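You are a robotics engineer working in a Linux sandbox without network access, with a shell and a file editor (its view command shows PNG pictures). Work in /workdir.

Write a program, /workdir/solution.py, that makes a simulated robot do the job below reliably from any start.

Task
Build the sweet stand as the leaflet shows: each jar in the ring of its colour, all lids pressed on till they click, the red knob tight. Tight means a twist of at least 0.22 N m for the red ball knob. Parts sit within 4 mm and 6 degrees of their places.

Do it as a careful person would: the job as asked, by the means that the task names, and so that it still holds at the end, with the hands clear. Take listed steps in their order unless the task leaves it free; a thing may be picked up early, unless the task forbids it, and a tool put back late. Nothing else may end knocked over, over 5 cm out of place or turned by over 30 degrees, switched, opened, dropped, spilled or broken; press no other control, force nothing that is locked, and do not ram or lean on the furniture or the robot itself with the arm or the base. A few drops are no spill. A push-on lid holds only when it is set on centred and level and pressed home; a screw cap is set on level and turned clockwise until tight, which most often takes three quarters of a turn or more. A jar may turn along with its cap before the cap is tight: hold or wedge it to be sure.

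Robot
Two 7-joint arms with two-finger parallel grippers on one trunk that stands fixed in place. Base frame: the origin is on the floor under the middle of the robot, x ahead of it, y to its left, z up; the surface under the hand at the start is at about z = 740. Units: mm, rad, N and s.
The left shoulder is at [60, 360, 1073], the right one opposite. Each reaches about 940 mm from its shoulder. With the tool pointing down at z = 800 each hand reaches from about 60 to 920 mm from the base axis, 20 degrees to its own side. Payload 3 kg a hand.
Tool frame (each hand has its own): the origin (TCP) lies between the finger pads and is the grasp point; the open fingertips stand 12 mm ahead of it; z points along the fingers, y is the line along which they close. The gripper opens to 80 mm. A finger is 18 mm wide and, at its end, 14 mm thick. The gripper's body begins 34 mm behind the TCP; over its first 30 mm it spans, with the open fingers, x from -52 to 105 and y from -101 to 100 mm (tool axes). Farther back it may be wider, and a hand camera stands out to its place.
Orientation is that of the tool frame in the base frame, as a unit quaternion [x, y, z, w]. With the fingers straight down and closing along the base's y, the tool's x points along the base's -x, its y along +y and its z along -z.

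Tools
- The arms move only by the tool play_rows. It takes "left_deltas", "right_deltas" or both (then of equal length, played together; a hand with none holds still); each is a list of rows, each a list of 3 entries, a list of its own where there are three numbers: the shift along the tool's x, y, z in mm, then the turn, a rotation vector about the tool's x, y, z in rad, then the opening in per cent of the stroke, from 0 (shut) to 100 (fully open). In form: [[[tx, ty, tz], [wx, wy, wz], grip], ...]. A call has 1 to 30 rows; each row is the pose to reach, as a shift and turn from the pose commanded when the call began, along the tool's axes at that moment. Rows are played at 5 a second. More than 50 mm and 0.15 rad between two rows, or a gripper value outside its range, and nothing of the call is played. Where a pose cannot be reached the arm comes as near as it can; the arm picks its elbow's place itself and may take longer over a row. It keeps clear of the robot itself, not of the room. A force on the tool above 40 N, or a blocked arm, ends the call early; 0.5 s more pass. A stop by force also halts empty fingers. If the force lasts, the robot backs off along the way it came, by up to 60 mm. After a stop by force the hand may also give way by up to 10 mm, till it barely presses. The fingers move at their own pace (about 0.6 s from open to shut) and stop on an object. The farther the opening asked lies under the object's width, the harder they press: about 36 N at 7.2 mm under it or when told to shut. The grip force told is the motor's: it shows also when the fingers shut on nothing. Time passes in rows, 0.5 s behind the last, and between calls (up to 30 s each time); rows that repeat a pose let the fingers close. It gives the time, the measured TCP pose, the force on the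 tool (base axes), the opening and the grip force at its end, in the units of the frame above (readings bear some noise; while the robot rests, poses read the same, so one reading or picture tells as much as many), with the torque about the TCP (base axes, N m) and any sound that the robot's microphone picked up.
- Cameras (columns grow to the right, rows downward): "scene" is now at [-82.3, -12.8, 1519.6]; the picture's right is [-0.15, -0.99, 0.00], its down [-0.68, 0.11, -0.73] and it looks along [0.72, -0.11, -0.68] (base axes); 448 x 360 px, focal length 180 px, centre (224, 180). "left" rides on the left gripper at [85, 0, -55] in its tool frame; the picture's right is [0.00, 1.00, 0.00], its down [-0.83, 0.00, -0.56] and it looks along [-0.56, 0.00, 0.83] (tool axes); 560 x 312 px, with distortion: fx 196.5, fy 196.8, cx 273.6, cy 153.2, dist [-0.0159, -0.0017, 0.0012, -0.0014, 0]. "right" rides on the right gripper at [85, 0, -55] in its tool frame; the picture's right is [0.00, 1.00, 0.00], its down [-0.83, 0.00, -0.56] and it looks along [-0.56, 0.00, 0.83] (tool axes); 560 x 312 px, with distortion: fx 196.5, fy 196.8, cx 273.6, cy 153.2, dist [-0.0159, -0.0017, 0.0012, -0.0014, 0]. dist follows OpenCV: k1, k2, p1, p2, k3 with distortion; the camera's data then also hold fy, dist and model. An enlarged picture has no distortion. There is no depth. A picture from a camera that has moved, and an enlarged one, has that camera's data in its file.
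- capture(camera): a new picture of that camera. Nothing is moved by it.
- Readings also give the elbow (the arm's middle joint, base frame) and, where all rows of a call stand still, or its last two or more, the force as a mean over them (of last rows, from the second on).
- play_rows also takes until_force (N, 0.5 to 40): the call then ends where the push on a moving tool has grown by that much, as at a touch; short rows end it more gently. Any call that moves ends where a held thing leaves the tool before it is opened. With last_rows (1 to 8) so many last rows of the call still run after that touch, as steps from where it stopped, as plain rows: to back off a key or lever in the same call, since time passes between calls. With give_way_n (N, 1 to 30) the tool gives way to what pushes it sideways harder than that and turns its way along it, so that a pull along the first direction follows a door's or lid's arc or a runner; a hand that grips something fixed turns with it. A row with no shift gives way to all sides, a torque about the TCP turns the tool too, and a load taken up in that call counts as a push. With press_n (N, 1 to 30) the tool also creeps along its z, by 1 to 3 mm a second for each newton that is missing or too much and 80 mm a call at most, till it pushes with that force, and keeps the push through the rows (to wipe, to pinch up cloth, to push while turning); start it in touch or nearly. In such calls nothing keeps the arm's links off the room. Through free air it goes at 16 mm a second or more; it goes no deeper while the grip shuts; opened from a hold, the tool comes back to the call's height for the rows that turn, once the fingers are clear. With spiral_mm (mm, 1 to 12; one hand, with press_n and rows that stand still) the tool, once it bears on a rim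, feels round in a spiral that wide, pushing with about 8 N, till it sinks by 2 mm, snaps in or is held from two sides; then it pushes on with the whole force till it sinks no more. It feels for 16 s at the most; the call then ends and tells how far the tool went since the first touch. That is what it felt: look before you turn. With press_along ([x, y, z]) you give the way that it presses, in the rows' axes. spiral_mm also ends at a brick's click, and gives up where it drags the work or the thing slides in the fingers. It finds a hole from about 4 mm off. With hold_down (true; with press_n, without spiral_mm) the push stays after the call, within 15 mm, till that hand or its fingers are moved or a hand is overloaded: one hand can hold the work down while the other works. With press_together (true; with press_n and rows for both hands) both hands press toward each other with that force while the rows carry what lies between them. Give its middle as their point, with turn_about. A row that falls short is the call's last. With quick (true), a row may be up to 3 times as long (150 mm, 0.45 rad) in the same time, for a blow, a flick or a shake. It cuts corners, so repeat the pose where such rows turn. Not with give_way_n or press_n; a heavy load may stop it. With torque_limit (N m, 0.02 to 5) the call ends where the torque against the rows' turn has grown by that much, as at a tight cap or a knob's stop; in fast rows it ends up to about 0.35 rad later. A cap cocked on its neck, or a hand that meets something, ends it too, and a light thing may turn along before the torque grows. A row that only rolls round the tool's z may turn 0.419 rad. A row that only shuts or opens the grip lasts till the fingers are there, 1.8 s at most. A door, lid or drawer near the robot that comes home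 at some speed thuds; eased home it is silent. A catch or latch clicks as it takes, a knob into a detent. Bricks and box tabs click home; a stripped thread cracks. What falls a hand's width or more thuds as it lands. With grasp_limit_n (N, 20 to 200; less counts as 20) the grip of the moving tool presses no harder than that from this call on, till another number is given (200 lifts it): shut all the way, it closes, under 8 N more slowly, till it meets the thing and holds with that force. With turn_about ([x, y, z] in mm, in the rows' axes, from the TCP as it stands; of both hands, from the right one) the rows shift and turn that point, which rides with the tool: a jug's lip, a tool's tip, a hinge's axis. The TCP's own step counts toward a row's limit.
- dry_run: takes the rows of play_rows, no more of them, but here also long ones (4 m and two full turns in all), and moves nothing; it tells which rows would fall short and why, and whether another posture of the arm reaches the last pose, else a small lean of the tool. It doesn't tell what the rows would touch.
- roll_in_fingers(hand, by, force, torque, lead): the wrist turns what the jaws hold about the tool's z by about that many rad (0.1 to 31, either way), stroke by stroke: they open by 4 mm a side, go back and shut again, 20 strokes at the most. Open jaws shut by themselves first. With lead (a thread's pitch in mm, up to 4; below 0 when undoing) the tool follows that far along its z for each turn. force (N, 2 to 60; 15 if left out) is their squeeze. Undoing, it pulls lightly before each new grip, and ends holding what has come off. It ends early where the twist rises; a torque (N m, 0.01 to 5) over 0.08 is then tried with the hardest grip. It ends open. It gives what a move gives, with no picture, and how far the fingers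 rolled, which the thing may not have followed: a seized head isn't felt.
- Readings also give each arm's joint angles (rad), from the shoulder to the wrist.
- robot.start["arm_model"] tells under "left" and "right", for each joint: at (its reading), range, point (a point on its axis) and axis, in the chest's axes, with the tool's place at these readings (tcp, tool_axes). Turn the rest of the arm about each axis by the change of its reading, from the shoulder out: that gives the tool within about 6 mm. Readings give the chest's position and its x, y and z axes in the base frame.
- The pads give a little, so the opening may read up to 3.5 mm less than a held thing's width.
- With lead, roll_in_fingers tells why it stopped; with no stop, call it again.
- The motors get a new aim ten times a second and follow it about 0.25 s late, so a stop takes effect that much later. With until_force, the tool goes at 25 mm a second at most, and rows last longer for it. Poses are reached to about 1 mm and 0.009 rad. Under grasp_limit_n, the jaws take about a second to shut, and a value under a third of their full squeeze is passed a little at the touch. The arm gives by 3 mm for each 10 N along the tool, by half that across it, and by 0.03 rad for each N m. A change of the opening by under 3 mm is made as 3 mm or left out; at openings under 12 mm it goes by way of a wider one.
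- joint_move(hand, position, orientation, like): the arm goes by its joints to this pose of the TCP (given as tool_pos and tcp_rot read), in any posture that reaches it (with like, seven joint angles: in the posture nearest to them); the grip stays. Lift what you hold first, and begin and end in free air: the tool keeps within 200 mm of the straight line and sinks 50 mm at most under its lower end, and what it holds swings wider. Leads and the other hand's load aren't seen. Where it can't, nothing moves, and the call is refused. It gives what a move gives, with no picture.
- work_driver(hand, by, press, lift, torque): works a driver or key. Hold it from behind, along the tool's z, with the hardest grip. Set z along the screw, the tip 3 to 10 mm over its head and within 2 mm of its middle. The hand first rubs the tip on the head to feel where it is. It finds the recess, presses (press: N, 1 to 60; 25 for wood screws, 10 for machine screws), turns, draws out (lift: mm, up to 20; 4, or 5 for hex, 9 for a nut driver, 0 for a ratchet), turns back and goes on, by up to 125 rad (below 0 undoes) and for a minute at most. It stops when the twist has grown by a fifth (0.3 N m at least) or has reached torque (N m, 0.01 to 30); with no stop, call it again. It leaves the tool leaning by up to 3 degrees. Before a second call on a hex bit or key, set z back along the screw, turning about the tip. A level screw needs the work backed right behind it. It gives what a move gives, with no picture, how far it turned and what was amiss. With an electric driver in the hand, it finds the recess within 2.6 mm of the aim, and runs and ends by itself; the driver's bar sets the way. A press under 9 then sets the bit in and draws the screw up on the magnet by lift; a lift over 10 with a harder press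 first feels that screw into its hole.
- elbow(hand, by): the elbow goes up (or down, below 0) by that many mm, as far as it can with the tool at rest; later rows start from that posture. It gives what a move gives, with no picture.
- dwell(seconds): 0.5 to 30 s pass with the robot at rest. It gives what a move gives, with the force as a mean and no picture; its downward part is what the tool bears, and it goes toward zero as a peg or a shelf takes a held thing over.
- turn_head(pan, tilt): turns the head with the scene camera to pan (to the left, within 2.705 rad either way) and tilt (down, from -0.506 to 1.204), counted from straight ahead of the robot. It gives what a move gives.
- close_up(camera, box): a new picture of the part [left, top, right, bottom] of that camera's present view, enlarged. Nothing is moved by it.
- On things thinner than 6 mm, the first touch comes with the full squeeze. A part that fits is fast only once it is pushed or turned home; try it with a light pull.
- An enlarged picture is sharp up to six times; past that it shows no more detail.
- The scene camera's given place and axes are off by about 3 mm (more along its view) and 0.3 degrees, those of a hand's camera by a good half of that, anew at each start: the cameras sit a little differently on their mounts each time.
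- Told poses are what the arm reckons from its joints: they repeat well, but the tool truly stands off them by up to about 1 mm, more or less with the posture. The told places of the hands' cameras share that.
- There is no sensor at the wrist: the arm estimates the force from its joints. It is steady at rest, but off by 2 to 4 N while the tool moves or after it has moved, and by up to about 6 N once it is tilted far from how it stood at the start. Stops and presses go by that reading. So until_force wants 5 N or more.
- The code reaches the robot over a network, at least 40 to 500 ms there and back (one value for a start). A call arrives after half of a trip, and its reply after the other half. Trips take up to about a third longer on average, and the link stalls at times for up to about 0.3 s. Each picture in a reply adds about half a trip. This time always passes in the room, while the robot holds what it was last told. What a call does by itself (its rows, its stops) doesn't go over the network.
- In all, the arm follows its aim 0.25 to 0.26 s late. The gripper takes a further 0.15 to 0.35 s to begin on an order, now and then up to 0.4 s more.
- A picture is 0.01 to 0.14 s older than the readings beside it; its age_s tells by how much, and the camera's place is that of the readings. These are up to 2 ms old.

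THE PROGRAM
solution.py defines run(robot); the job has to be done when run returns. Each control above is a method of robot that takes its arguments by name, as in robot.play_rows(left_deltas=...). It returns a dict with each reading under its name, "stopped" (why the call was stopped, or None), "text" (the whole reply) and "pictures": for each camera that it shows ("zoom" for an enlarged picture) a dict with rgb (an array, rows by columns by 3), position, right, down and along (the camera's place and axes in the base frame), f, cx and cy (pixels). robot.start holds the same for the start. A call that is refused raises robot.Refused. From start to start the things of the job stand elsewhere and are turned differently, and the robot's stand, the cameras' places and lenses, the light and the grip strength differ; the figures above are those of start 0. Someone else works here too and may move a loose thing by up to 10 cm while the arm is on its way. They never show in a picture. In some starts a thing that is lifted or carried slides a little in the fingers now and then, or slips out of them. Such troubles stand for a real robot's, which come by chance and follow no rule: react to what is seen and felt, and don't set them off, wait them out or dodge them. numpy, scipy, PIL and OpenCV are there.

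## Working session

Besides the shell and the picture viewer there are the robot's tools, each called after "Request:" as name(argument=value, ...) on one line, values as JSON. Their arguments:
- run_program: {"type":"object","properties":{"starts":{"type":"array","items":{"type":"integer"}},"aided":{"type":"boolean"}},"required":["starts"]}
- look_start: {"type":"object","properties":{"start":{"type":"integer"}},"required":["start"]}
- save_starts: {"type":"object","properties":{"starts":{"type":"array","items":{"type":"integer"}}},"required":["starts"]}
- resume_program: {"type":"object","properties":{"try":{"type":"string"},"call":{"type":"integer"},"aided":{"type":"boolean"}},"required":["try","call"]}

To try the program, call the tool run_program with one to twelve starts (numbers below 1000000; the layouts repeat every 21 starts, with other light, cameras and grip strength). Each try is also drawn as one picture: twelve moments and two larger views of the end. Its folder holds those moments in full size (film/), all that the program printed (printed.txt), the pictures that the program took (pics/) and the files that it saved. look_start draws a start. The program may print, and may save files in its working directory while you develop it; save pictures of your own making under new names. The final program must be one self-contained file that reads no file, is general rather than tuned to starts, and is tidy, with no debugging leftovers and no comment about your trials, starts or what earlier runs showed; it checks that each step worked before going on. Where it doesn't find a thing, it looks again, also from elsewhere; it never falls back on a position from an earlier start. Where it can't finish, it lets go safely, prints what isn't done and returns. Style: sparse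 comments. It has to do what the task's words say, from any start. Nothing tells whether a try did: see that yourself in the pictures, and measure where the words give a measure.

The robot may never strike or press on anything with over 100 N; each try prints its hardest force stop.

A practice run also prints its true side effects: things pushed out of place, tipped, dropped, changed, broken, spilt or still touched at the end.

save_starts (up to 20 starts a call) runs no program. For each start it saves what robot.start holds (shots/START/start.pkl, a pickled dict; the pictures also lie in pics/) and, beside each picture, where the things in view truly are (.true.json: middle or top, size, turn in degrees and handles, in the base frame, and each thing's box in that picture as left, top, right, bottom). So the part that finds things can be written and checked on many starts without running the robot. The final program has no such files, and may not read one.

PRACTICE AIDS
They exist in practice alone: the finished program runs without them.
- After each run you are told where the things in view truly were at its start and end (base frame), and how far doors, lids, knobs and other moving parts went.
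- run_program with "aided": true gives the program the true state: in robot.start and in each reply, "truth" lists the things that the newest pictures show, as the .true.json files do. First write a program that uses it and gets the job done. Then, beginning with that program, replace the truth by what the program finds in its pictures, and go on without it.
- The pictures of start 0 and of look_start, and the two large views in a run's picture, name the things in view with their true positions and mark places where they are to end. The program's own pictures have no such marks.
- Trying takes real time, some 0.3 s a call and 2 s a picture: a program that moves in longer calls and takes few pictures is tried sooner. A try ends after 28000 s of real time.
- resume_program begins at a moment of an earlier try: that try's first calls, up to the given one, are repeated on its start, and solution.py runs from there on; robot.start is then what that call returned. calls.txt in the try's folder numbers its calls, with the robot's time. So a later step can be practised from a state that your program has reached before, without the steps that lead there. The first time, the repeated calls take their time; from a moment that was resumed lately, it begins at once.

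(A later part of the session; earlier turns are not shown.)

```bash
cd /workdir && cat src/c_see.py src/d_parts.py src/e_survey.py
```

```text
# Colours are differences of the logarithms of red, green and blue from their mean.
COLOURS = {'red': (0.56, -0.25, -0.31), 'orange': (0.56, -0.02, -0.54), 'yellow': (0.44, 0.21, -0.65),
           'green': (-0.13, 0.33, -0.20), 'blue': (-0.28, -0.05, 0.33), 'purple': (0.06, -0.24, 0.18),
           'pink': (0.30, -0.22, -0.08), 'white': (0.05, 0.01, -0.06)}
TRAY_COLOUR = np.array([-0.25, 0.0, 0.25])
LIGHT, ANY = np.full(3, 0.58), np.zeros(3)
CAMERA = np.array([85.0, 0.0, -54.5])
CAMERA_AXES = np.array([[0, 1, 0], [-0.827, 0, -0.5622], [-0.5622, 0, 0.827]]).T
X, Y, Z, _, _, TURN = np.diag([1, 1, 1, DEG, DEG, DEG])


def unit(v):
    return v / norm(v)[..., None]


def tone(colour):
    """The mix of channels in which a colour stands out from both table and tray."""
    return LIGHT if colour == 'white' else unit(COLOURS[colour] - TRAY_COLOUR / 2)


# An outline is rows of point, tangent, outward direction and the tone that falls off outward (ANY: not known).
def arc(eye, centre, r, mix, part=0, inner=False):
    """A level circle; part 1 is its half that faces the eye, -1 the other half."""
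    a = np.linspace(0, 2 * np.pi, int(24 + 1.2 * r), endpoint=False)
    out = np.stack([np.cos(a), np.sin(a), 0 * a], 1)
    points = centre + r * out
    rows = np.stack([points, np.cross(UP, out), -out if inner else out, mix + 0 * out], 1)
    return rows[part * ((eye - points) * out).sum(1) >= 0]


def line(a, b, out, mix, step=2.0):
    points = np.linspace(a, b, int(norm(np.subtract(b, a)) / step) + 3)[1:-1]
    return np.stack(np.broadcast_arrays(points, unit(np.subtract(b, a)), np.array(out, float), mix), 1)


def flanks(eye, r, z0, z1, mix):
    """The two straight edges that an upright cylinder shows."""
    if np.hypot(*eye[:2]) < r + 0.12 * abs(eye[2] - z0):
        return np.zeros((0, 4, 3))
    heading, spread = np.arctan2(eye[1], eye[0]), np.arccos(r / np.hypot(*eye[:2]))
    outs = [np.array([np.cos(a), np.sin(a), 0]) for a in (heading - spread, heading + spread)]
    return np.vstack([line(r * out + z0 * UP, r * out + z1 * UP, out, mix, 2 + (z1 - z0) / 40) for out in outs])


def ball(eye, centre, r, mix):
    distance = norm(eye - centre)
    turn = Rotation.align_vectors([eye - centre], [UP])[0].as_matrix()
    rows = arc(eye, r * r / distance * UP, r * np.sqrt(1 - (r / distance) ** 2), mix)
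    rows[:, :3] = rows[:, :3] @ turn.T
    rows[:, 0] += centre
    return rows


def ring(eye, foot, colour):
    mix, top = tone(colour), foot + RING_HEIGHT * UP
    return np.vstack([arc(eye, foot, 31.1, mix, 1), arc(eye, top, 31.1, mix, -1),
                      arc(eye, top, 28.2, mix, 1, True), arc(eye, foot, 28.2, mix, -1, True)])


def hidden(points, eye, cylinders):
    """Which points lie behind upright cylinders."""
    mask = np.zeros(len(points), bool)
    ray = eye - points
    for x, y, r, z0, z1 in cylinders:
        ends = np.clip((np.array([[z0], [z1]]) - points[:, 2]) / (ray[:, 2] + 1e-9), 0, 1)
        to_axis = [x, y] - points[:, :2]
        t = np.clip((to_axis * ray[:, :2]).sum(1) / (norm(ray[:, :2]) ** 2 + 1e-9), ends.min(0), ends.max(0))
        mask |= (norm(to_axis - t[:, None] * ray[:, :2]) < r) & (ends[0] != ends[1])
    return mask


class View:
    """An enlarged picture of a hand's camera; mount is how far the camera sits off its told place, in tool axes."""

    def __init__(self, picture, mount):
        self.axes = np.array([picture[key] for key in ('right', 'down', 'along')]).T
        self.R = self.axes @ CAMERA_AXES.T
        self.p = picture['position'] - self.R @ CAMERA
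        self.eye = picture['position'] + self.R @ mount
        self.f, self.centre = picture['f'], np.array([picture['cx'], picture['cy']]) - 0.5
        self.tones = np.log(cv2.GaussianBlur(picture['rgb'].astype(np.float32), (0, 0), 1.1) + 15)
        self.slopes = [cv2.Scharr(self.tones, -1, dx, 1 - dx, scale=1 / 32) for dx in (1, 0)]
        self.free = np.zeros(self.tones.shape[:2], np.float32)
        self.free[3:-3, 3:-3] = 1

    def project(self, points):
        d = (points - self.eye) @ self.axes
        return self.centre + self.f * d[..., :2] / np.maximum(d[..., 2:], 1)

    def cover(self, centres, radii):
        """Marks balls as blocking the view."""
        depth = (centres - self.eye) @ self.axes[:, 2]
        for pixel, r, d in zip(self.project(centres), radii, depth):
            if d > 25:
                cv2.circle(self.free, tuple(pixel.round().astype(int).tolist()), int(self.f * r / d), 0, -1)

    @staticmethod
    def sample(image, pixels):
        grid = pixels.astype(np.float32).reshape(-1, pixels.shape[-2], 2)
        return cv2.remap(image, grid, None, cv2.INTER_LINEAR).reshape(pixels.shape[:-1] + image.shape[2:])

    def contrast(self, pixels, normals, mix):
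        """Steepness of the picture across and along edges."""
        gx, gy = (self.sample(slope, pixels) for slope in self.slopes)
        nx, ny = normals[:, :1], normals[:, 1:]
        across, along = -gx * nx - gy * ny, gx * ny - gy * nx
        known = mix.any(1)
        return [np.where(known, (g * mix).sum(-1), norm(g)) for g in (across, along)]

    def agreement(self, pixels, normals, mix):
        across, along = self.contrast(pixels, normals, mix)
        return (np.maximum(across, 0) ** 2 - along ** 2) / (across ** 2 + along ** 2 + 0.015 ** 2)

    def edges(self, outline, pos, R, blockers):
        """The visible part of an outline at a pose: points, pixels, normals in the picture and tones."""
        rows = outline(R.T @ (self.eye - pos))
        points, tangents, outs = pos + rows[:, 0] @ R.T, rows[:, 1] @ R.T, rows[:, 2] @ R.T
        pixels = self.project(points)
        normals = unit(self.project(points + 0.1 * tangents) - pixels)[:, ::-1] * [1, -1]
        normals *= np.sign(((self.project(points + 0.1 * outs) - pixels) * normals).sum(1))[:, None]
        seen = (self.sample(self.free, pixels) > 0.9) & ~hidden(points, self.eye, blockers)
        return points[seen], pixels[seen], normals[seen], rows[seen, 3]

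    def offsets(self, pixels, normals, mix, reach):
        """How far out along the normals the picture's edges lie, and how sure each is."""
        steps = np.arange(-reach, reach + 0.1, 0.5)
        across, along = self.contrast(pixels + steps[:, None, None] * normals, normals, mix)
        peak = (across[1:-1] >= across[:-2]) & (across[1:-1] > across[2:]) & (across[1:-1] > 1.5 * abs(along[1:-1]))
        merit = peak * np.sqrt(np.maximum(across[1:-1], 0)) * np.exp(-(steps[1:-1, None] / reach) ** 2)
        k, i = merit.argmax(0) + 1, np.arange(len(pixels))
        before, top, after = across[k - 1, i], across[k, i], across[k + 1, i]
        fine = np.clip((before - after) / np.minimum(4 * (before - 2 * top + after), -1e-9), -0.25, 0.25)
        return steps[k] + fine, (merit.max(0) > 0) * top ** 2 / (top ** 2 + 0.015 ** 2)


def match(views, outline, pos, R, motions, spans, blockers=()):
    """Fits an outline to pictures. Each motion is a shift and a turn about pos, searched within its span.

    Returns the position, the axes and the share of the visible outline that lies on edges.
    """
    motions, spans = np.array(motions, float), np.array(spans, float)

    def linearise():
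        for view in views:
            points, pixels, normals, mix = view.edges(outline, pos, R, blockers)
            if len(points):
                moved = points + 0.01 * (motions[:, None, :3] + np.cross(motions[:, None, 3:], points - pos))
                yield view, pixels, normals, mix, (view.project(moved) - pixels) / 0.01

    def move(amounts):
        twist = amounts @ motions
        return pos + twist[:3], Rotation.from_rotvec(twist[3:]).as_matrix() @ R

    seen = list(linearise())
    if sum(len(pixels) for _, pixels, *_ in seen) < 15:
        return pos, R, 0.0
    rates = np.max([np.sqrt((flow ** 2).sum(2).mean(1)) for *_, flow in seen], 0)
    counts = (spans * rates / 2.2).astype(int)
    while np.prod(2 * counts + 1) > 9000:
        counts[counts.argmax()] -= 1
    grid = np.stack(np.meshgrid(*[np.arange(-n, n + 1) * s / max(n, 1) for n, s in zip(counts, spans)]), -1)
    grid = grid.reshape(-1, len(spans))
    merit = sum(view.agreement(pixels + np.tensordot(grid, flow, 1), normals, mix).sum(1)
                for view, pixels, normals, mix, flow in seen)
    total = grid[(merit * (1 - 0.1 * ((grid / spans) ** 2).mean(1))).argmax()]
    pos, R = move(total)
    for reach in (4, 3, 2.5, 2.5):
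        rows = [(np.einsum('kni,ni->nk', flow, normals), *view.offsets(pixels, normals, mix, reach))
                for view, pixels, normals, mix, flow in linearise()]
        if not rows:
            return pos, R, 0.0
        J, off, sure = (np.concatenate(column) for column in zip(*rows))
        step, prior = np.zeros(len(spans)), 4 / spans ** 2
        for _ in range(5):
            weight = sure / (1 + ((off - J @ step) / (0.25 * reach)) ** 2)
            step = np.linalg.solve(J.T * weight @ J + np.diag(prior), J.T * weight @ off - prior * total)
        total = total + step
        pos, R = move(step)
    return pos, R, float((sure * (abs(off - J @ step) < 1.2)).mean())


def pad_outline(eye):
    """Edges of the black pads of the open fingers, in the tool frame."""
    edges = [((8.8, 49.1, -4), (8.8, 49.1, 9), (0, 1, 0), -LIGHT), ((8.8, 44, 9.7), (8.8, 49, 9.7), UP, -LIGHT),
             ((8.8, 44, -5.2), (8.8, 47.8, -5.2), -UP, -LIGHT), ((-8.8, 44, -5.2), (-8.8, 47.8, -5.2), (-1, 0, 0), ANY),
             ((8.8, 47.8, -5.2), (-8.8, 47.8, -5.2), (0, 1, 0), -LIGHT)]
    return np.vstack([line(a * side, b * side, out * side, mix, 0.7) for a, b, out, mix in edges
                      for side in np.array([[1, 1, 1], [1, -1, 1]])])


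def mount_from(picture):
    view = View(picture, np.zeros(3))
    pos, _, share = match([view], pad_outline, view.p, view.R, np.c_[view.R.T, np.zeros((3, 3))], (8, 6, 9))
    return view.R.T @ (view.p - pos), share


class Kind(NamedTuple):
    shape: tuple  # cylinders as radius, bottom, top
    grip: float  # height of the grasp over the foot
    width: float  # opening when held
    wide: float  # opening on the way in
    pitches: tuple  # how the fingers may lean when the part is fitted
    rise: float  # height over its place from which it comes straight down


JAR = Kind(((27, 0, 57), (21.5, 57, 75)), 70, 41, 56, (0, 10, 5, 20, 30, 35), 60)
LID = Kind(((25.5, 0, 13), (8, 13, 28)), 21.5, 14.6, 34, (0, 10, 5, 20, 30, 35), 50)
LONG = Kind(((10, 0, 125),), 113, 19.4, 40, (55, 60), 252)
SHORT = Kind(((10, 0, 60),), 51, 19.4, 40, (0, 10, 20), 90)
TIER = Kind(((86, 0, 13), (12, 0, 40)), 29, 23.7, 42, (-45, -50, -40), 127)
KNOB = Kind(((16.5, 0, 36),), 21, 32, 50, (0,), 30)
BASE = Kind(((112, 0, 44), (5, 0, 269)), 248, 10, 36, (0, 10, 20), 40)

PLATE, TIER_PLATE, RING_HEIGHT, LID_SEAT, ROD_TOP = 36, 5, 8, 66, 269
LOWER = {'blue': 36, 'green': -36, 'orange': 108, 'yellow': -108, 'red': 180}
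UPPER = {'purple': 0, 'white': 120, 'pink': -120}


def polar(r, azimuth, z):
    return np.array([r * np.cos(azimuth * DEG), r * np.sin(azimuth * DEG), z])


def rod_outline(eye):
    top = arc(eye, ROD_TOP * UP, 2.8, ANY)
    return np.vstack([top, flanks(eye, 5, ROD_TOP - 35, ROD_TOP - 11, ANY)])


class Part:
    def __init__(self, name, kind, colour=None):
        self.name, self.kind, self.colour = name, kind, colour
        self.radius, self.height = kind.shape[0][0], kind.shape[-1][2]
        self.pos, self.yaw = None, 0.0
        self.on_stand = self.done = False

    def cylinders(self):
        x, y, z = self.pos
        return [(x, y, r, z + z0, z + z1) for r, z0, z1 in self.kind.shape]

    def balls(self):
        rows = []
        for r, z0, z1 in self.kind.shape:
            if r < 17:
                rows += [(0, 0, z, r) for z in np.linspace(z0 + 6, z1 - 6, int((z1 - z0) / 8) + 1)]
            else:
                rows += [(*polar(r - 6, a, z), 6.5) for a in np.linspace(0, 360, int(0.6 * r), endpoint=False)
                         for z in np.linspace(z0 + 6, z1 - 6, int((z1 - z0) / 16) + 1)]
        return np.array(rows, float)

    def ring(self, colour):
        """Middle of the floor of one of this plate's rings."""
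        local = polar(76, LOWER[colour], PLATE) if self.kind is BASE else polar(52, UPPER[colour], TIER_PLATE)
        return self.pos + rot_z(self.yaw) @ local

    def outline(self, eye):
        top = self.height * UP
        if self.kind is BASE:
            rows = [arc(eye, PLATE * UP, 112, ANY)] + [ring(eye, polar(76, a, PLATE), c) for c, a in LOWER.items()]
        elif self.kind is TIER:
            rows = [ring(eye, polar(52, UPPER[c], TIER_PLATE), c) for c in ('purple', 'pink')]
            rows += [arc(eye, TIER_PLATE * UP, 86, ANY)]
        elif self.kind is JAR:
            mix = ANY if self.colour == 'white' else tone(self.colour)
            rows = [arc(eye, 12 * UP, 27, mix, 1), arc(eye, 32 * UP, 27, ANY, 1), flanks(eye, 27, 12, 32, mix)]
        elif self.kind is LID:
            rows = [arc(eye, 11 * UP, 25.5, ANY)]
        elif self.kind is KNOB:
            rows = [ball(eye, 20.5 * UP, 16.2, tone('red'))]
            rows = [rows[0][(rows[0][:, 0, 2] < 32) & (rows[0][:, 0, 2] > 9)]]
        else:
            rows = [flanks(eye, 10, self.height - 58, self.height, ANY), arc(eye, top, 10, ANY, int(eye[2] < top[2] + 15))]
            if eye[2] > top[2] + 15:
                rows += [arc(eye, top, 5.6, LIGHT, inner=True)]
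        return np.vstack(rows)


class TopView:
    """Pictures from above, laid on level planes over the table."""
    STEP = 2.0
    CELLS = np.stack(np.meshgrid(np.arange(480, 1000, STEP), np.arange(-760, 440, STEP), indexing='ij'), -1)

    def __init__(self, views):
        self.views = views
        self.room = np.full(self.CELLS.shape[:2], np.inf)

    def layers(self, z):
        cells = np.dstack([self.CELLS, np.full(self.CELLS.shape[:2], z)])
        for view in self.views:
            pixels = view.project(cells)
            yield view.sample(view.tones, pixels), view.sample(view.free, pixels) > 0.9

    @staticmethod
    def slope(image, blur):
        down, right = np.gradient(cv2.GaussianBlur(image.astype(np.float32), (0, 0), blur))
        return down + 1j * right

    def circles(self, z, radii, mix, blur=0.7, power=1):
        """How well level circles are outlined around each cell; a negative radius is a hole, power 2 takes any edge."""
        total, count = 0, 0.7
        for tones, seen in self.layers(z):
            slope = self.slope(tones @ mix, blur)
            total, count = total + seen * (-slope / (abs(slope) + 0.025)) ** power, count + seen
        reach = int(max(np.abs(radii)) / self.STEP) + 2
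        offset = self.STEP * np.add.outer(np.arange(-reach, reach + 1), 1j * np.arange(-reach, reach + 1))
        kernel = 0
        for r in radii:
            rim = np.maximum(0, 1 - abs(abs(offset) - abs(r)) / self.STEP)
            kernel = kernel + rim / rim.sum() * (-np.sign(r) * np.exp(-1j * np.angle(offset))) ** power
        return fftconvolve(total / count, kernel / len(radii), 'same').real

    def sweets(self, z):
        """How lumpy and of what colour each cell is."""
        lumps, colour, count = 0, 0, 1e-6
        for tones, seen in self.layers(z):
            slope = self.slope(tones @ LIGHT, 0.5)
            slope = seen * slope / (abs(slope) + 0.06)
            energy, a, b = (cv2.GaussianBlur(m, (0, 0), 3) for m in (abs(slope) ** 2, (slope ** 2).real, (slope ** 2).imag))
            lumps, count = lumps + seen * np.log(energy - np.hypot(a, b) + 0.01), count + seen
            colour = colour + seen[..., None] * (tones - tones.mean(2, keepdims=True))
        lumps = np.exp((lumps + 0.3 * np.log(0.01)) / (count + 0.3))
        return cv2.GaussianBlur(lumps, (0, 0), 5), cv2.GaussianBlur(colour / count[..., None], (0, 0), 4)

    def trays(self):
        """Corners of the two blue trays, the left one first."""
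        blue, count = 0, 0
        for tones, seen in self.layers(TABLE + 10):
            blue, count = blue + seen * (tones[..., 2] - tones[..., 0] > 0.25), count + seen
        mask = cv2.morphologyEx((blue > 0.5 * count).astype(np.uint8), cv2.MORPH_OPEN, np.ones((3, 3)))
        _, labels, stats, _ = cv2.connectedComponentsWithStats(mask)
        large = (labels > 0) & (stats[labels, cv2.CC_STAT_AREA] > 1200)
        halves = [self.CELLS[large & (side * (self.CELLS[..., 1] + 170) > 0)] for side in (1, -1)]
        return [cv2.boxPoints(cv2.minAreaRect(cells.astype(np.float32))) for cells in halves if len(cells) > 5000]

    def claim(self, score, radius, least):
        """The best cell that no other part takes up, if it is good enough."""
        score = np.where(self.room > radius - 4, score, -1)
        if score.max() < least:
            return None
        cell = self.CELLS.reshape(-1, 2)[score.argmax()]
        self.room = np.minimum(self.room, norm(self.CELLS - cell) - radius)
        return cell

    def find(self, parts, trays):
        """Sets the places of the parts; those not seen get None."""
        lumps, colours = self.sweets(TABLE + 55)
        detectors = {
            BASE: lambda: (self.circles(TABLE + PLATE, [112], LIGHT, power=2), 0.14),
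            TIER: lambda: (self.circles(TABLE + 8, [86], LIGHT), 0.4),
            LONG: lambda: (self.circles(TABLE + 127, [10, -5.5], LIGHT, 0.5), 0.3),
            SHORT: lambda: (self.circles(TABLE + 62, [10, -5.5], LIGHT, 0.5), 0.35),
            LID: lambda: (self.circles(TABLE + 14, [25.5], LIGHT) - lumps / 2, 0.33),
            KNOB: lambda: (self.circles(TABLE + 24, [17], tone('red'), 1) - lumps, 0.4)}
        for kind, detector in detectors.items():
            wanted = [part for part in parts if part.kind is kind]
            score, least = detector() if wanted else (None, None)
            for part in wanted:
                part.pos = self.claim(score, part.radius, least)
        jars = [part for part in parts if part.kind is JAR]
        lumps[(self.CELLS[..., 0] > 900) & (self.CELLS[..., 1] < -200)] = 0
        cells = [cell for cell in (self.claim(lumps, 24, 0.15) for _ in jars) if cell is not None]
        for jar in jars:
            jar.pos = None
        if cells:
            seen = colours[tuple(((cells - self.CELLS[0, 0]) / self.STEP).astype(int).T)]
            misfit = norm(seen[:, None] - [COLOURS[jar.colour] for jar in jars])
            for i, j in zip(*linear_sum_assignment(misfit ** 2)):
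                jars[j].pos = cells[i] if misfit[i, j] < 0.4 else None
        for part in parts:
            if part.pos is not None:
                self.refine(part, trays)

    def refine(self, part, trays):
        pos = np.append(part.pos, TABLE if part.kind is BASE else floor_at(part.pos, trays))
        if part.kind in (BASE, TIER):
            yaws = np.arange(0, 360, 3) * DEG
            merit = [sum(view.agreement(*edges[1:]).sum() for view in self.views
                         for edges in [view.edges(part.outline, pos, rot_z(yaw), ())] if len(edges[0]))
                     for yaw in yaws]
            part.pos, R, _ = match(self.views, part.outline, pos, rot_z(yaws[np.argmax(merit)]), [X, Y, TURN], (4, 4, 4))
            part.yaw = np.arctan2(R[1, 0], R[0, 0])
        else:
            span = 8 if part.kind is JAR else 4
            part.pos = match(self.views, part.outline, pos, np.eye(3), [X, Y], (span, span))[0]


def depth_in(trays, xy):
    return max(cv2.pointPolygonTest(tray, (float(xy[0]), float(xy[1])), True) for tray in trays)


def floor_at(xy, trays):
    return TABLE + 4 * (depth_in(trays, xy) > 0)
```

```bash
cd /workdir && cat exp2.py && cat tmp/dev.py && cat tmp/show.py && cat tmp/t6.py && cat tmp/mock.py
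```

```text
import time
YAWS=np.arange(-180,180,10)*DEG
SH=dict(jar=[(27,0,57),(21,57,75)],lid=[(25.5,0,13),(8,13,28)],long=[(10,0,125)],short=[(10,0,60)],tier=[(86,0,13),(12,0,40)],knob=[(16,0,36)],base=[(112,0,44),(5,0,269)])
GR=dict(jar=(70,40,54),lid=(21.5,16,34),long=(116,20,40),short=(52,20,40),tier=(32,24,42),knob=(21,32,50),base=(248,10,36))
class P:
    def __init__(s,kind,pos): s.kind=kind; s.pos=np.array(pos,float)
def balls_of(kind):
    out=[]
    for r,z0,z1 in SH[kind]:
        if r<=16: out+=[[0,0,z,r] for z in np.linspace(z0+4,z1-4,int((z1-z0)/8)+1)]
        else: out+=[[(r-6)*np.cos(a),(r-6)*np.sin(a),z,6.5] for a in np.linspace(0,6.283,int(r*.6),endpoint=False) for z in np.linspace(z0+6,z1-6,int((z1-z0)/16)+1)]
    return np.array(out,float)
class Job:
    def __init__(s,robot):
        s.r=robot; s.L=Arm(robot,'left'); s.R=Arm(robot,'right'); s.parts={}
        T=robot.capture(camera='scene')['truth']; n=0
        for t in T:
            nm=t['name']; pos=[*t['centre'][:2],t['foot_top_z'][0]]
            if 'sweet jar' in nm: s.parts[nm.split()[0]]=P('jar',pos)
            elif nm=='jar lid': s.parts[f'lid{n}']=P('lid',pos); n+=1
            else:
                k={'sweet':'base','long':'long','short':'short','upper':'tier'}[nm.split()[0]]; s.parts[k]=P(k,pos); s.parts[k].yaw=(t['yaw']+90)*DEG
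        s.parts['knob']=P('knob',[823,30,744])
    def truth(s,*names):
        for t in s.r.capture(camera='scene')['truth']:
            if any(n in t['name'] for n in names): print('   TRUTH',t['name'],t['centre'],t['foot_top_z'],t['yaw'],t['tilt'])
    def space(s,arm,*skip):
        cyl=[(p.pos[0],p.pos[1],r,p.pos[2]+a,p.pos[2]+b) for p in s.parts.values() if p not in skip for r,a,b in SH[p.kind]]
        return Space(cyl+(s.L if arm is s.R else s.R).cylinders(),890)
    def park(s,arm):
        sg=1 if arm is s.L else -1
        p=np.array([430,sg*(300 if sg>0 else 480),1050.]); q=arm.postures(p,attitude(0.,0.)); sp=s.space(arm)
        arm.travel(q[arm.strain(q,sp).argmin()],sp)
    def plan(s,arm,part,dest,pitches,rise=(95,95),dyaw=None,skip=()):
        h,w,op=GR[part.kind]; best=None; t=time.process_time()
        for th in pitches:
            a,qa=arm.approaches(part.pos+h*UP,th*DEG,YAWS,hand_balls(op),rise[0],s.space(arm,part),6*UP)
            b,qb=arm.approaches(dest+h*UP,th*DEG,YAWS+(dyaw or 0),hand_balls(w+10),rise[1],s.space(arm,part,*skip),6*UP)
            i,j=(a.argmin(),b.argmin()) if dyaw is None else [(a+b).argmin()]*2
            c=a[i]+b[j]+(th/100)**2
            print('  pitch',th,a[i].round(2),b[j].round(2),YAWS[i]/DEG,YAWS[j]/DEG)
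            if best is None or c<best[0]: best=(c,th*DEG,YAWS[i],qa[i],YAWS[j]+(dyaw or 0),qb[j])
        print('  plan time',time.process_time()-t)
        return best
    def pick(s,arm,part,pl,rise):
        h,w,op=GR[part.kind]; _,th,y,q,_,_=pl
        arm.jaws(op); arm.travel(q,s.space(arm)); R=attitude(y,th)
        tgt=part.pos+h*UP-6*R[:,2]
        arm.jump(tgt+rise*UP,R); arm.slide(tgt-arm.p,until_force=12)
        o=arm.jaws(0); print('gripped',arm.opening,arm.p-tgt,arm.force)
        s.foot=arm.R.T@(part.pos-arm.p); s.foot[1]=0
        b=balls_of(part.kind); arm.load=np.c_[b[:,:3]@arm.R+s.foot,b[:,3]]; arm.load_up=arm.R.T@UP
        o=arm.slide(rise*UP); print('lifted',arm.opening,arm.force,o['stopped'])
        s.r.capture(camera=arm.side)
    def hover(s,arm,part,pl,dest,rise):
        _,th,_,_,y,q=pl; arm.travel(q,s.space(arm,part)); R=attitude(y,th)
        tgt=dest-R@s.foot; arm.jump(tgt+rise*UP,R); return tgt
    def release(s,arm,part,dest,rise):
        arm.jaws(GR[part.kind][1]+12); arm.load=np.zeros((0,4)); arm.load_up=None; part.pos=np.array(dest,float); arm.slide(rise*UP)
    def move(s,arm,part,dest,pitches,rise=(95,95),skip=()):
        dest=np.array(dest,float)
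        pl=s.plan(arm,part,dest,pitches,rise,skip=skip); s.pick(arm,part,pl,rise[0]); tgt=s.hover(arm,part,pl,dest,rise[1])
        o=arm.slide(tgt+12*UP-arm.p,until_force=10); print(' near',arm.p-tgt,arm.force,o['stopped'])
        s.r.capture(camera=arm.side)
        o=arm.slide(tgt-4*UP-arm.p,1.0,until_force=6); print(' down',arm.p-tgt,arm.force,o['stopped'])
        return tgt

def extra(o): return [l for l in o['text'].split('\n') if not l.startswith(('left_','right_','chest','head','time'))]
def run(robot):
    np.set_printoptions(precision=1,suppress=True,linewidth=170)
    print(robot.start.keys())
    J=Job(robot); R=J.R; L=J.L; B=J.parts['base']; pt=J.parts
    ring=lambda a,r,z:np.array([B.pos[0]+r*np.cos(a*DEG+B.yaw),B.pos[1]+r*np.sin(a*DEG+B.yaw),z])
    J.park(R)
    stage=[603,28,744]
    J.move(R,pt['yellow'],ring(-108,76,776),(0,10,20)); J.release(R,pt['yellow'],ring(-108,76,776),60); J.park(R)
    J.move(L,pt['long'],stage,(0,10,20,30),(110,110)); J.release(L,pt['long'],stage,40); J.truth('long'); J.park(L)
    d=ring(0,0,776); p=pt['long']
    pl=J.plan(R,p,d,(55,60),(100,250)); J.pick(R,p,pl,100); tgt=J.hover(R,p,pl,d,250)
    robot.capture(camera='right'); J.truth('long')
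    for h in (215,150,80,12):
        o=R.slide(tgt+h*UP-R.p,4,until_force=12); print(' slide',R.p-tgt,R.force,o['stopped'])
    o=R.slide(tgt-4*UP-R.p,1.0,until_force=6); print(' down',R.p-tgt,R.force,o['stopped'])
    robot.capture(camera='right')
    R.jaws(36); R.load=np.zeros((0,4)); R.load_up=None; p.pos=d; R.slide(-60*R.R[:,2]); J.truth('long','base')
    p=pt['tier']; d=ring(0,0,901)
    pl=J.plan(R,p,d,(-40,-45,-50),(60,125),dyaw=B.yaw-p.yaw); J.pick(R,p,pl,60); tgt=J.hover(R,p,pl,d,125)
    robot.capture(camera='right'); J.truth('tier')
    for h in (90,12):
        o=R.slide(tgt+h*UP-R.p,4,until_force=12); print(' slide',R.p-tgt,R.force,o['stopped'])
    o=R.slide(tgt-4*UP-R.p,1.0,until_force=6); print(' down',R.p-tgt,R.force,o['stopped'])
    robot.capture(camera='right')
    R.jaws(40); R.load=np.zeros((0,4)); R.load_up=None; p.pos=d; R.slide(-60*R.R[:,2]); J.truth('tier','base'); J.park(R)
    J.move(L,pt['short'],stage,(0,10,20,30),(95,95)); J.release(L,pt['short'],stage,40); J.truth('short'); J.park(L)
    d=ring(0,0,941); p=pt['short']
    pl=J.plan(R,p,d,(0,10,20),(100,85)); J.pick(R,p,pl,100); tgt=J.hover(R,p,pl,d,85)
    robot.capture(camera='right')
    o=R.slide(tgt+12*UP-R.p,4,until_force=12); print(' slide',R.p-tgt,R.force,o['stopped'])
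    o=R.slide(tgt-4*UP-R.p,1.0,until_force=6); print(' down',R.p-tgt,R.force,o['stopped'])
    J.release(R,p,d,40); J.truth('short','tier');robot.capture(camera='right'); J.park(R)
    J.move(L,pt['knob'],stage,(0,10,20,30),(95,95)); J.release(L,pt['knob'],stage,40); robot.close_up(camera='left',box=[180,100,380,212]); J.park(L)
    d=ring(0,0,1001); p=pt['knob']
    pl=J.plan(R,p,d,(0,),(100,25)); J.pick(R,p,pl,100); tgt=J.hover(R,p,pl,d,25)
    robot.close_up(camera='right',box=[180,130,380,242])
    o=R.slide(tgt-2*UP-R.p,1.0,until_force=6); print(' down',R.p-tgt,R.force,o['stopped'],extra(o))
import pickle,sys,time,glob
sys.path.insert(0,'/workdir/tmp')
from show import mont
for _f in sorted(glob.glob('/workdir/src/[a-e]_*.py')): exec(compile(open(_f).read(),_f,'exec'))
from scipy.optimize import least_squares
cv2.setNumThreads(1)
np.set_printoptions(precision=2,suppress=True,linewidth=170)
def loadrun(n): return pickle.load(open(f'/workdir/runs/{n}/data.pkl','rb'))
def overlay(pic,view,items,sc=1,blockers=()):
    im=cv2.resize(pic['rgb'],None,fx=sc,fy=sc,interpolation=cv2.INTER_CUBIC)
    im=np.clip(im*min(3,110/np.median(im)),0,255).astype(np.uint8)
    for outline,pos,R in items:
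        for u in view.edges(outline,pos,R,blockers)[1]:
            cv2.circle(im,tuple((((u+.5)*sc-.5)*16).round().astype(int).tolist()),12,(0,255,0),-1,cv2.LINE_AA,4)
    return im
def tfind(T,name): return [t for t in T if name in t['name']]
def tpos(t): return np.array([*t['centre'][:2],t['foot_top_z'][0]])
def bundle(pics,things,m0=np.zeros(6),free_f=False,iters=(6,4,3,2.5,2.5),blockers=()):
    """things: list of [outline,pos,yaw]; returns mount, f scale, things"""
    x=np.r_[m0*[1,1,1,1000,1000,1000],0,np.concatenate([np.r_[p,y/DEG] for _,p,y in things])]
    V=[View(p,m0) for p in pics]
    def setv(x):
        for v,p in zip(V,pics):
            A=np.array([p[k] for k in ('right','down','along')]).T
            v.eye=p['position']+A@x[:3]; v.axes=A@Rotation.from_rotvec(x[3:6]/1000).as_matrix(); v.f=p['f']*(1+x[6]/1000)
    for reach in iters:
        setv(x); obs=[]
        for v in V:
            for k,(o,_,_) in enumerate(things):
                pos,R=x[7+4*k:10+4*k],rot_z(x[10+4*k]*DEG)
                P,u,n,mix=v.edges(o,pos,R,blockers)
                if len(P)<10: continue
                off,sure=v.offsets(u,n,mix,reach); obs.append((v,k,(P-pos)@R,u+off[:,None]*n,n,np.sqrt(sure)))
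        def res(x):
            setv(x)
            return np.concatenate([((v.project(x[7+4*k:10+4*k]+L@rot_z(x[10+4*k]*DEG).T)-u)*n).sum(1)*w for v,k,L,u,n,w in obs]+[x[:3]/5,x[3:6]/5,[x[6]*(.1 if free_f else 100)]])
        r=least_squares(res,x,loss='cauchy',f_scale=.2*reach); x=r.x
    return x,np.median(abs(r.fun))

def mounts(D):
    out={}
    for d in D:
        if d['label']=='open': out[d['side']]=mount_from(d['pic'])[0]
    return out
import pickle,sys,cv2,numpy as np
def mont(ims,n,out,labels=None):
    ims=[np.ascontiguousarray(i) for i in ims]
    if labels:
        for i,l in zip(ims,labels): cv2.putText(i,str(l),(4,14),0,0.45,(0,255,0),1)
    H=max(i.shape[0] for i in ims);W=max(i.shape[1] for i in ims)
    ims=[cv2.copyMakeBorder(i,0,H-i.shape[0],0,W-i.shape[1],0) for i in ims]
    while len(ims)%n: ims.append(np.zeros_like(ims[0]))
    cv2.imwrite(out,np.vstack([np.hstack(ims[i:i+n]) for i in range(0,len(ims),n)])[...,::-1])
if __name__=='__main__':
    ims=[];ls=[]
    for f in sys.argv[3:]:
        for k,d in enumerate(pickle.load(open(f'/workdir/runs/{f}/data.pkl','rb'))):
            if any(d['label'].startswith(a) for a in sys.argv[2].split(',')): ims.append(d['pic']['rgb'].copy()); ls.append(f'{f} {k} {d["label"]}')
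    mont(ims,int(sys.argv[1]),'/workdir/tmp/m.png',ls)
exec(open('/workdir/tmp/dev.py').read())
def mkparts(): return [Part('base',BASE),Part('tier',TIER),Part('long',LONG),Part('short',SHORT),Part('knob',KNOB)]+[Part(c,JAR,c) for c in COLOURS]+[Part('lid',LID) for _ in range(8)]
oc=TopView.claim
def claim(self,score,radius,least):
    before=np.where(self.room>radius-4,score,-1).max(); c=oc(self,score,radius,least); after=np.where(self.room>radius-4,score,-1).max()
    log.append((radius,before,after)); return c
TopView.claim=claim
for s in sys.argv[1:]:
    D=loadrun(s); M=mounts(D); T=D[0]['truth']; log=[]
    V=[View(d['pic'],M[d['side']]) for d in D if d['label']=='survey'][:9]
    t=time.time(); top=TopView(V); trays=top.trays(); P=mkparts(); top.find(P,trays); t=time.time()-t
    out=[]
    for tr in T:
        n=tr['name']; c=[p for p in P if p.pos is not None and (p.name==n.split()[0] or p.name==n.split()[-1])]
        if not c: out.append(n+' MISSING'); continue
        p=min(c,key=lambda p:norm(p.pos-tpos(tr))); e=p.pos-tpos(tr)
        out.append(f"{p.name} {np.hypot(*e[:2]):.1f}"+(f' dz{e[2]}' if abs(e[2])>1 else '')+(f" yaw {p.yaw/DEG-tr['yaw']-90:.1f}" if p.kind in (BASE,TIER) else ''))
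    print(s,f'{t:.1f}s',', '.join(out),[p.name for p in P if p.pos is None])
    g=lambda a,b:f'{min(l[1] for l in log[a:b]):.2f}/{log[b-1][2]:.2f}'
    print('    base',g(0,1),'tier',g(1,2),'long',g(2,3),'short',g(3,4),'lids',g(4,12),'knob',g(12,13),'jars',g(13,21),[np.round(cv2.minAreaRect(t)[1]) for t in trays],trays[1][:,0].max())
import pickle,sys,json,numpy as np
src=open(sys.argv[1]).read(); G={}; exec(src,G)
from scipy.spatial.transform import Rotation
class Robot:
    class Refused(Exception): pass
    def __init__(s,n):
        s.start=pickle.load(open(f'/workdir/shots/{n}/start.pkl','rb')); s.st=dict(s.start); s.T=json.load(open(f'/workdir/shots/{n}/pics/000_scene.true.json'))
        if isinstance(s.T,dict): s.T=s.T[[k for k in s.T if isinstance(s.T[k],list)][0]]
        s.n=0
    def capture(s,camera): return dict(truth=s.T,pictures={camera:s.start['pictures'][camera]})
    def close_up(s,camera,box): return dict(truth=s.T,pictures=dict(zoom={}))
    def play_rows(s,**k): return s.st
    def joint_move(s,hand,position,orientation,like):
        s.n+=1
        s.st=dict(s.st); s.st[hand+'_tool_pos']=position; s.st[hand+'_tcp_rot']=orientation; s.st[hand+'_joint angles']=like; print(hand,np.round(position),np.round(like,2)); return s.st
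import os; os.chdir('/tmp')
for n in sys.argv[2:]:
    r=Robot(n); G['run'](r); print('moves',r.n)
```

```bash
cd /workdir && ls runs runs/008_start0 runs/008_start0/pics runs/009*/pics; cat runs/008_start0/printed.txt | head -80; cat runs/009*/printed.txt | head -80; cat exp3.py; cat tmp/far.py
```

```text
runs:
002_start1
003_start0
004_start0
005_start7
006_start0
007_start0
008_start0
009_start0
010_start1
010_start10
010_start2
010_start4
010_start7
010_start9

runs/008_start0:
calls.txt
film
film.png
pics
printed.txt
solution.py

runs/008_start0/pics:
000_left.json
000_left.png
000_right.json
000_right.png
000_scene.json
000_scene.png
001_scene.json
001_scene.png
013_right.json
013_right.png
021_right.json
021_right.png
026_scene.json
026_scene.png
037_right.json
037_right.png
042_right.json
042_right.png
047_scene.json
047_scene.png
057_right.json
057_right.png
066_right.json
066_right.png
075_scene.json
075_scene.png
076_zoom.json
076_zoom.png
087_right.json
087_right.png
093_right.json
093_right.png
101_scene.json
101_scene.png
102_zoom.json
102_zoom.png

runs/009_start0/pics:
104_scene.json
104_scene.png
117_right.json
117_right.png
125_right.json
125_right.png
141_left.json
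141_left.png
147_left.json
147_left.png
152_scene.json
152_scene.png
163_right.json
163_right.png
170_right.json
170_right.png
171_scene.json
171_scene.png
177_right.json
177_right.png
181_scene.json
181_scene.png
190_right.json
190_right.png
195_right.json
195_right.png
196_scene.json
196_scene.png
200_right.json
200_right.png
203_scene.json
203_scene.png
214_left.json
214_left.png
219_left.json
219_left.png
224_scene.json
224_scene.png
235_right.json
235_right.png
239_right.json
239_right.png
244_scene.json
244_scene.png
245_right.json
245_right.png
256_left.json
256_left.png
260_left.json
260_left.png
264_zoom.json
264_zoom.png
276_right.json
276_right.png
281_zoom.json
281_zoom.png
  pitch 0 0.0 0.56 50.0 0.0
  pitch 10 0.0 0.1 50.0 90.0
  pitch 20 0.0 0.02 50.0 80.0
  plan time 1.449829847
gripped 41.0 [ 0.2 -0.5  2.1] [0.7 0.5 3.3]
lifted 41.0 [-0.4  1.4 -2.9] None
 near [-0.5  0.7 11.9] [-0.4  1.7 -0.9] None
 down [ 0.5 -0.4 -0. ] [-0.5  1.2 -0.1] stopped in row 16 (right hand): the force on the tool changed by as much as was asked; the commanded pose now lies on the row's line, as far along as the tool got
   TRUTH green sweet jar [814.0, -186.0, 814.0] [776.0, 851.0] 43.0 0
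  pitch 0 0.0 0.0 50.0 -29.999999999999996
  pitch 10 0.0 0.0 50.0 -20.0
  pitch 20 0.0 0.0 50.0 -10.0
  plan time 2.0887668569999995
gripped 41.0 [ 0.3 -0.3  0.6] [3.  1.1 2.6]
lifted 41.0 [-0.3  1.  -2.1] None
 near [ 0.1  0.2 12.4] [0.6 2.3 1. ] None
 down [ 0.5  0.1 -0.2] [0.6 1.  4.3] None
   TRUTH orange sweet jar [728.0, -71.0, 814.0] [776.0, 851.0] 9.0 0
  pitch 0 0.0 0.0 20.0 70.0
  pitch 10 0.0 0.0 20.0 -20.0
  pitch 20 0.0 0.0 20.0 -10.0
  plan time 1.7095607499999996
gripped 14.4 [-0.3  0.1  0.2] [-0.4  0.8  1.7]
lifted 14.4 [-0.8  1.8 -0.6] None
 near [ 0.5 -0.5 12.7] [-1.7  1.5  1.3] None
 down [0.  0.  1.6] [0.2 0.5 1.4] stopped in row 17 (right hand): the force on the tool changed by as much as was asked; the commanded pose now lies on the row's line, as far along as the tool got
 press 10 [0.4 0.2 1.3] [-0.4  0.7  9.1] 14.4 None []
 press 20 [1.1 0.6 0.3] [-5.1 -1.1 20.8] 14.4 None ['heard: snap']
 press 30 [ 1.   0.5 -2.5] [-7.2 -2.1 30. ] 14.7 None []
   TRUTH orange sweet jar [728.0, -69.0, 813.0] [776.0, 851.0] 8.0 0
   TRUTH jar lid [728.0, -69.0, 856.0] [842.0, 870.0] 143.0 0
   TRUTH jar lid [597.0, -339.0, 758.0] [744.0, 772.0] -96.0 0
   TRUTH jar lid [737.0, -342.0, 758.0] [744.0, 772.0] 0.0 0
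   TRUTH jar lid [825.0, -385.0, 758.0] [744.0, 772.0] -86.0 0
  pitch 0 0.0 0.13 0.0 0.0
  pitch 10 0.0 0.03 0.0 90.0
  pitch 20 0.0 0.01 0.0 80.0
  plan time 1.418945187000002
gripped 14.7 [ 0.6 -0.3  0.1] [-1.4  1.5  0.4]
lifted 14.7 [-1.   2.1 -1.4] None
 near [ 0.  -0.4 12. ] [-0.1  0.9  1.5] None
 down [ 0.  -0.1  1.6] [0.3 1.4 0.3] stopped in row 17 (right hand): the force on the tool changed by as much as was asked; the commanded pose now lies on the row's line, as far along as the tool got
 press 10 [0.4 0.1 1.4] [-0.2  0.9  9.4] 14.7 None []
 press 20 [1.5 0.1 1.1] [-2.  -0.1 20.1] 14.7 None []
 press 30 [ 1.6  0.4 -0.8] [-6.1 -0.9 30. ] 14.7 None ['heard: snap']
   TRUTH green sweet jar [812.0, -186.0, 813.0] [776.0, 851.0] 43.0 0
   TRUTH jar lid [728.0, -69.0, 856.0] [842.0, 870.0] 143.0 0
   TRUTH jar lid [812.0, -186.0, 856.0] [842.0, 870.0] -7.0 0
   TRUTH jar lid [737.0, -342.0, 758.0] [744.0, 772.0] 0.0 0
   TRUTH jar lid [825.0, -385.0, 758.0] [744.0, 772.0] -86.0 0
dict_keys(['stopped', 'text', 'time', 'left_tool_pos', 'left_tcp_rot', 'left_wrist_force', 'left_wrist_torque', 'left_opening', 'left_finger_force', 'left_joint angles', 'left_elbow', 'right_tool_pos', 'right_tcp_rot', 'right_wrist_force', 'right_wrist_torque', 'right_opening', 'right_finger_force', 'right_joint angles', 'right_elbow', "right joints allow a turn about the tool's z of", 'chest position', 'chest axes', 'head pan, tilt', 'truth', 'pictures', 'arm_model'])
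  pitch 0 0.03 0.0 70.0 29.999999999999996
  pitch 10 0.0 0.0 59.99999999999999 20.0
  pitch 20 0.0 0.0 50.0 10.0
  plan time 1.591283438
gripped 40.6 [-0.4 -0.1  1.6] [-2.5 -1.   4.2]
lifted 40.6 [-0.5  0.8 -3.1] None
 near [-0.3  0.2 12. ] [-0.4  1.6 -1.7] None
 down [ 0.2 -0.4 -0.3] [-1.2  1.3  1. ] stopped in row 17 (right hand): the force on the tool changed by as much as was asked; the commanded pose now lies on the row's line, as far along as the tool got
  pitch 0 0.0 0.0 0.0 -29.999999999999996
  pitch 10 0.0 0.0 -10.0 -29.999999999999996
  pitch 20 0.0 0.0 -10.0 -29.999999999999996
  pitch 30 0.0 0.0 -10.0 -29.999999999999996
  plan time 3.9019980220000003
gripped 19.5 [-0.1  0.  -0.5] [2.2 0.8 0.3]
lifted 0.0 [1.2 0.6 0.6] stopped in row 4 (left hand): the held thing left the tool; the commanded pose is now the measured one
 near [-0.2 -0.  11.4] [0.8 0.1 0.9] None
 down [-0.2 -0.  -3.8] [ 0.7 -0.5  1.2] None
   TRUTH long spacer sleeve [821.0, 258.0, 806.0] [744.0, 869.0] 1.0 0
  pitch 55 0.04 1.23 70.0 110.0
  pitch 60 0.05 1.19 0.0 110.0
  plan time 1.5341902960000002
gripped 0.0 [-0.  0. -0.] [-0.8  2.  -1.9]
lifted 0.0 [-1.5  2.3 -3.4] None
   TRUTH long spacer sleeve [821.0, 258.0, 806.0] [744.0, 869.0] 1.0 0
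 slide [  0.1   0.5 215.1] [0.  1.5 0.4] None
 slide [  0.2   0.7 149.4] [-1.9  2.6 -0.9] None
 slide [  0.6   0.9 127.8] [ 0.2  1.7 -1.5] stopped in row 9 (right hand): the force on the tool changed by as much as was asked; the commanded pose now lies on the row's line, as far along as the tool got
 slide [  0.7   0.4 127.9] [-0.5  1.1 -1.7] stopped in row 3 (right hand): the force on the tool changed by as much as was asked; the commanded pose now lies on the row's line, as far along as the tool got
 down [  0.5   0.6 127.9] [-0.8  0.6 -1. ] stopped in row 2 (right hand): the force on the tool changed by as much as was asked; the commanded pose now lies on the row's line, as far along as the tool got
   TRUTH sweet stand base [752.0, -142.0, 874.0] [740.0, 1009.0] -90.0 0
   TRUTH long spacer sleeve [821.0, 258.0, 806.0] [744.0, 869.0] 1.0 0
  pitch -40 0.01 1.35 -90.0 -90.0
  pitch -45 0.01 0.9 -90.0 -90.0
  pitch -50 0.01 0.9 -90.0 -90.0
  plan time 3.0409202529999995
gripped 23.7 [-0.3  0.5  0.1] [-2.5  1.8 -0.8]
lifted 23.7 [-0.9  1.7 -4.7] None
   TRUTH upper tier [752.0, -143.0, 1046.0] [1026.0, 1067.0] -90.0 0
 slide [ 0.1  0.8 90.4] [-1.1  1.5 -2.4] None
 slide [-0.4 -0.3 11.6] [-1.5  2.9 -2.1] None
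 down [-0.3 -0.  -4.2] [-0.9  2.7 -2. ] None
   TRUTH sweet stand base [752.0, -142.0, 874.0] [740.0, 1009.0] -90.0 0
   TRUTH upper tier [752.0, -142.0, 889.0] [865.0, 914.0] -90.0 2
  pitch 0 0.0 0.0 -20.0 -29.999999999999996
  pitch 10 0.22 0.0 -140.0 -29.999999999999996
  pitch 20 0.69 0.0 70.0 -29.999999999999996
  pitch 30 1.08 0.0 -70.0 -29.999999999999996
  plan time 4.709814638000001
gripped 19.2 [ 0.4 -0.6  0.4] [ 1.5  0.  -0.3]
lifted 19.2 [2.4 0.3 0.5] None
 near [-0.  -0.3 12.6] [1.6 0.5 0.3] None
 down [ 0.1 -0.  -0.3] [ 1.7 -0.2  0.8] stopped in row 17 (left hand): the force on the tool changed by as much as was asked; the commanded pose now lies on the row's line, as far along as the tool got
   TRUTH short spacer sleeve [604.0, 28.0, 774.0] [744.0, 804.0] -153.0 0
  pitch 0 0.0 1.06 29.999999999999996 10.0
  pitch 10 0.0 1.1 40.0 20.0
  pitch 20 0.0 1.13 40.0 20.0
  plan time 2.659388756000002
gripped 19.2 [ 0.1  0.5 -0.3] [-0.9  1.4  2.4]
lifted 19.2 [-0.5  1.8 -1.7] None
 slide [-1.1  0.1 12.1] [ 0.7  1.1 -1. ] None
 down [-0.1  0.2 -1.8] [-0.5  0.7  0. ] stopped in row 17 (right hand): the force on the tool changed by as much as was asked; the commanded pose now lies on the row's line, as far along as the tool got
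   TRUTH short spacer sleeve [752.0, -142.0, 940.0] [909.0, 970.0] -174.0 1
   TRUTH upper tier [752.0, -142.0, 889.0] [865.0, 914.0] -90.0 2
  pitch 0 inf 0.0 -180.0 -20.0
  pitch 10 inf 0.0 -180.0 -29.999999999999996
  pitch 20 0.32 0.0 -59.99999999999999 -29.999999999999996
  pitch 30 0.01 0.0 -70.0 -40.0
  plan time 1.9810359930000025
gripped 31.4 [ 0.7 -0.6  0.7] [ 0.2 -1.2  2.6]
lifted 31.4 [-0.7  0.4 -0.2] None
 near [ 0.2 -1.2 12.2] [-1.  -0.7  0.5] None
 down [ 0.5  0.2 -0.2] [-1.4  1.7  1.7] stopped in row 17 (left hand): the force on the tool changed by as much as was asked; the commanded pose now lies on the row's line, as far along as the tool got
  pitch 0 0.0 0.19 29.999999999999996 10.0
  plan time 0.8355238719999996
gripped 32.3 [-0.4  0.3  0. ] [0.3 1.1 1.3]
lifted 32.3 [-0.6  2.2 -1. ] None
 down [-0.  -0.3  6.6] [-0.4  0.2  2.1] stopped in row 23 (right hand): the force on the tool changed by as much as was asked; the commanded pose now lies on the row's line, as far along as the tool got ["right joints allow a turn about the tool's z of: [2.094, -4.014]", "stopped in row 23 (right hand): the force on the tool changed by as much as was asked; the commanded pose now lies on the row's line, as far along as the tool got"]

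import pickle
CAM=np.array([85.,0,-55])
def run(robot):
    L,R=Arm(robot,'left'),Arm(robot,'right'); data=[]
    def snap(arm,label,box):
        o=robot.close_up(camera=arm.side,box=box)
        data.append(dict(label=label,side=arm.side,p=arm.p,R=arm.R,q=arm.q,opening=arm.opening,pic=o['pictures']['zoom'],truth=o.get('truth')))
    T=robot.capture(camera='scene')['truth']; data.append(dict(label='truth',truth=T,start={k:{a:b for a,b in v.items() if a!='rgb'} for k,v in robot.start['pictures'].items()}))
    B=np.array([t for t in T if t['name'].startswith('sweet')][0]['centre'][:2])
    def space(arm): return Space([(750,-170,60,740,1012),(850,250,100,740,880)]+(L if arm is R else R).cylinders(),890)
    def goto(arm,p,Rm):
        q=arm.postures(p,Rm); sp=space(arm)
        if not len(q): print('unreachable',arm.side,p); return False
        c=arm.strain(q,sp)+0.05*norm(q-arm.q); arm.travel(q[c.argmin()],sp); return True
    def park(arm): goto(arm,np.array([430,300 if arm is L else -480,1080.]),attitude(0.,0.))
    for a in (L,R): snap(a,'open',[134,156,414,312])
    z=[[0,0,0],[0,0,0],0]; o=robot.play_rows(left_deltas=[z]*2,right_deltas=[z]*2); L.read(o); R.read(o)
    for a in (L,R): snap(a,'shut',[194,197,354,286])
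    z=[[0,0,0],[0,0,0],100]; o=robot.play_rows(left_deltas=[z]*2,right_deltas=[z]*2); L.read(o); R.read(o)
    park(R)
    for arm,eyes in ((L,[(660,330,180),(800,230,180),(660,120,180),(790,30,170)]),(R,[(660,-560,180),(800,-440,180),(660,-310,180),(790,-130,-170),(640,-50,-170)])):
        for x,y,yaw in eyes:
            Rm=attitude(yaw*DEG,-24*DEG)
            if goto(arm,np.array([x,y,1180.])-Rm@CAM,Rm): snap(arm,'survey',[82,0,466,214])
        if arm is L: park(L)
    for yaw,pitch,d in ((120,-10,330),(50,0,330),(-10,5,300),(-70,0,330),(-130,-10,330)):
        Rm=attitude(yaw*DEG,pitch*DEG); ax=Rm@np.array([-np.sin(24*DEG),0,np.cos(24*DEG)])
        if goto(R,np.r_[B,790]-ax*(d+40)-Rm@CAM,Rm): snap(R,'base',[134,40,414,196])
    pickle.dump(data,open('data.pkl','wb'))
import json,pickle,sys,time
exec(open('/workdir/src/a_kin.py').read()+open('/workdir/src/b_move.py').read())
class Rb: pass
rb=Rb(); rb.start=pickle.load(open('/workdir/shots/0/start.pkl','rb'))
arm=Arm(rb,'right')
YAWS=np.arange(-180,180,5)*DEG
for (bx,by,yaw) in [(752,-142,0),(763,-138,3),(789,-195,4),(785,-189,-1),(790,-140,0)]:
    print('base',bx,by,round(np.hypot(bx-60,by+360)))
    ring=lambda a,r,z:np.array([bx+r*np.cos((a+yaw)*DEG),by+r*np.sin((a+yaw)*DEG),z])
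    base=[(bx,by,112,740,784),(bx,by,5,740,1009)]
    jars=[(*ring(a,76,0)[:2],27,776,851) for a in (180,108,-36,-108)]
    top=base+[(bx,by,86,901,914),(bx,by,12,901,1001),(bx,by,16,1005,1037)]
    for name,pt,cyl,w,rise in [('blue jar',ring(36,76,846),base,50,40),('blue jar95',ring(36,76,846),base+jars,50,95),('blue lid',ring(36,76,863.5),base+jars,26,50),('purple jar',ring(0,52,976),top,50,60),('purple lid',ring(0,52,993.5),top,26,50)]:
        sp=Space(cyl,890+60); out=[]
        for th in (0,5,10,15,20,25,30):
            c,q=arm.approaches(pt,th*DEG,YAWS,hand_balls(w),rise,sp,6*UP)
            i=c.argmin(); R=attitude(YAWS[i],th*DEG)
            g=sp.tool_gap(pt-R[:,2]*6+np.linspace(0,rise,6)[:,None]*UP,R,hand_balls(w))[0].min()
            out.append(f'{th}:{c[i]:.1f}/y{YAWS[i]/DEG:.0f}/g{g:.0f}/q4 {q[i][3]:.2f}' if np.isfinite(c[i]) else f'{th}:-')
        print('  ',name,' '.join(out))
print(arm.kin.limits)
```

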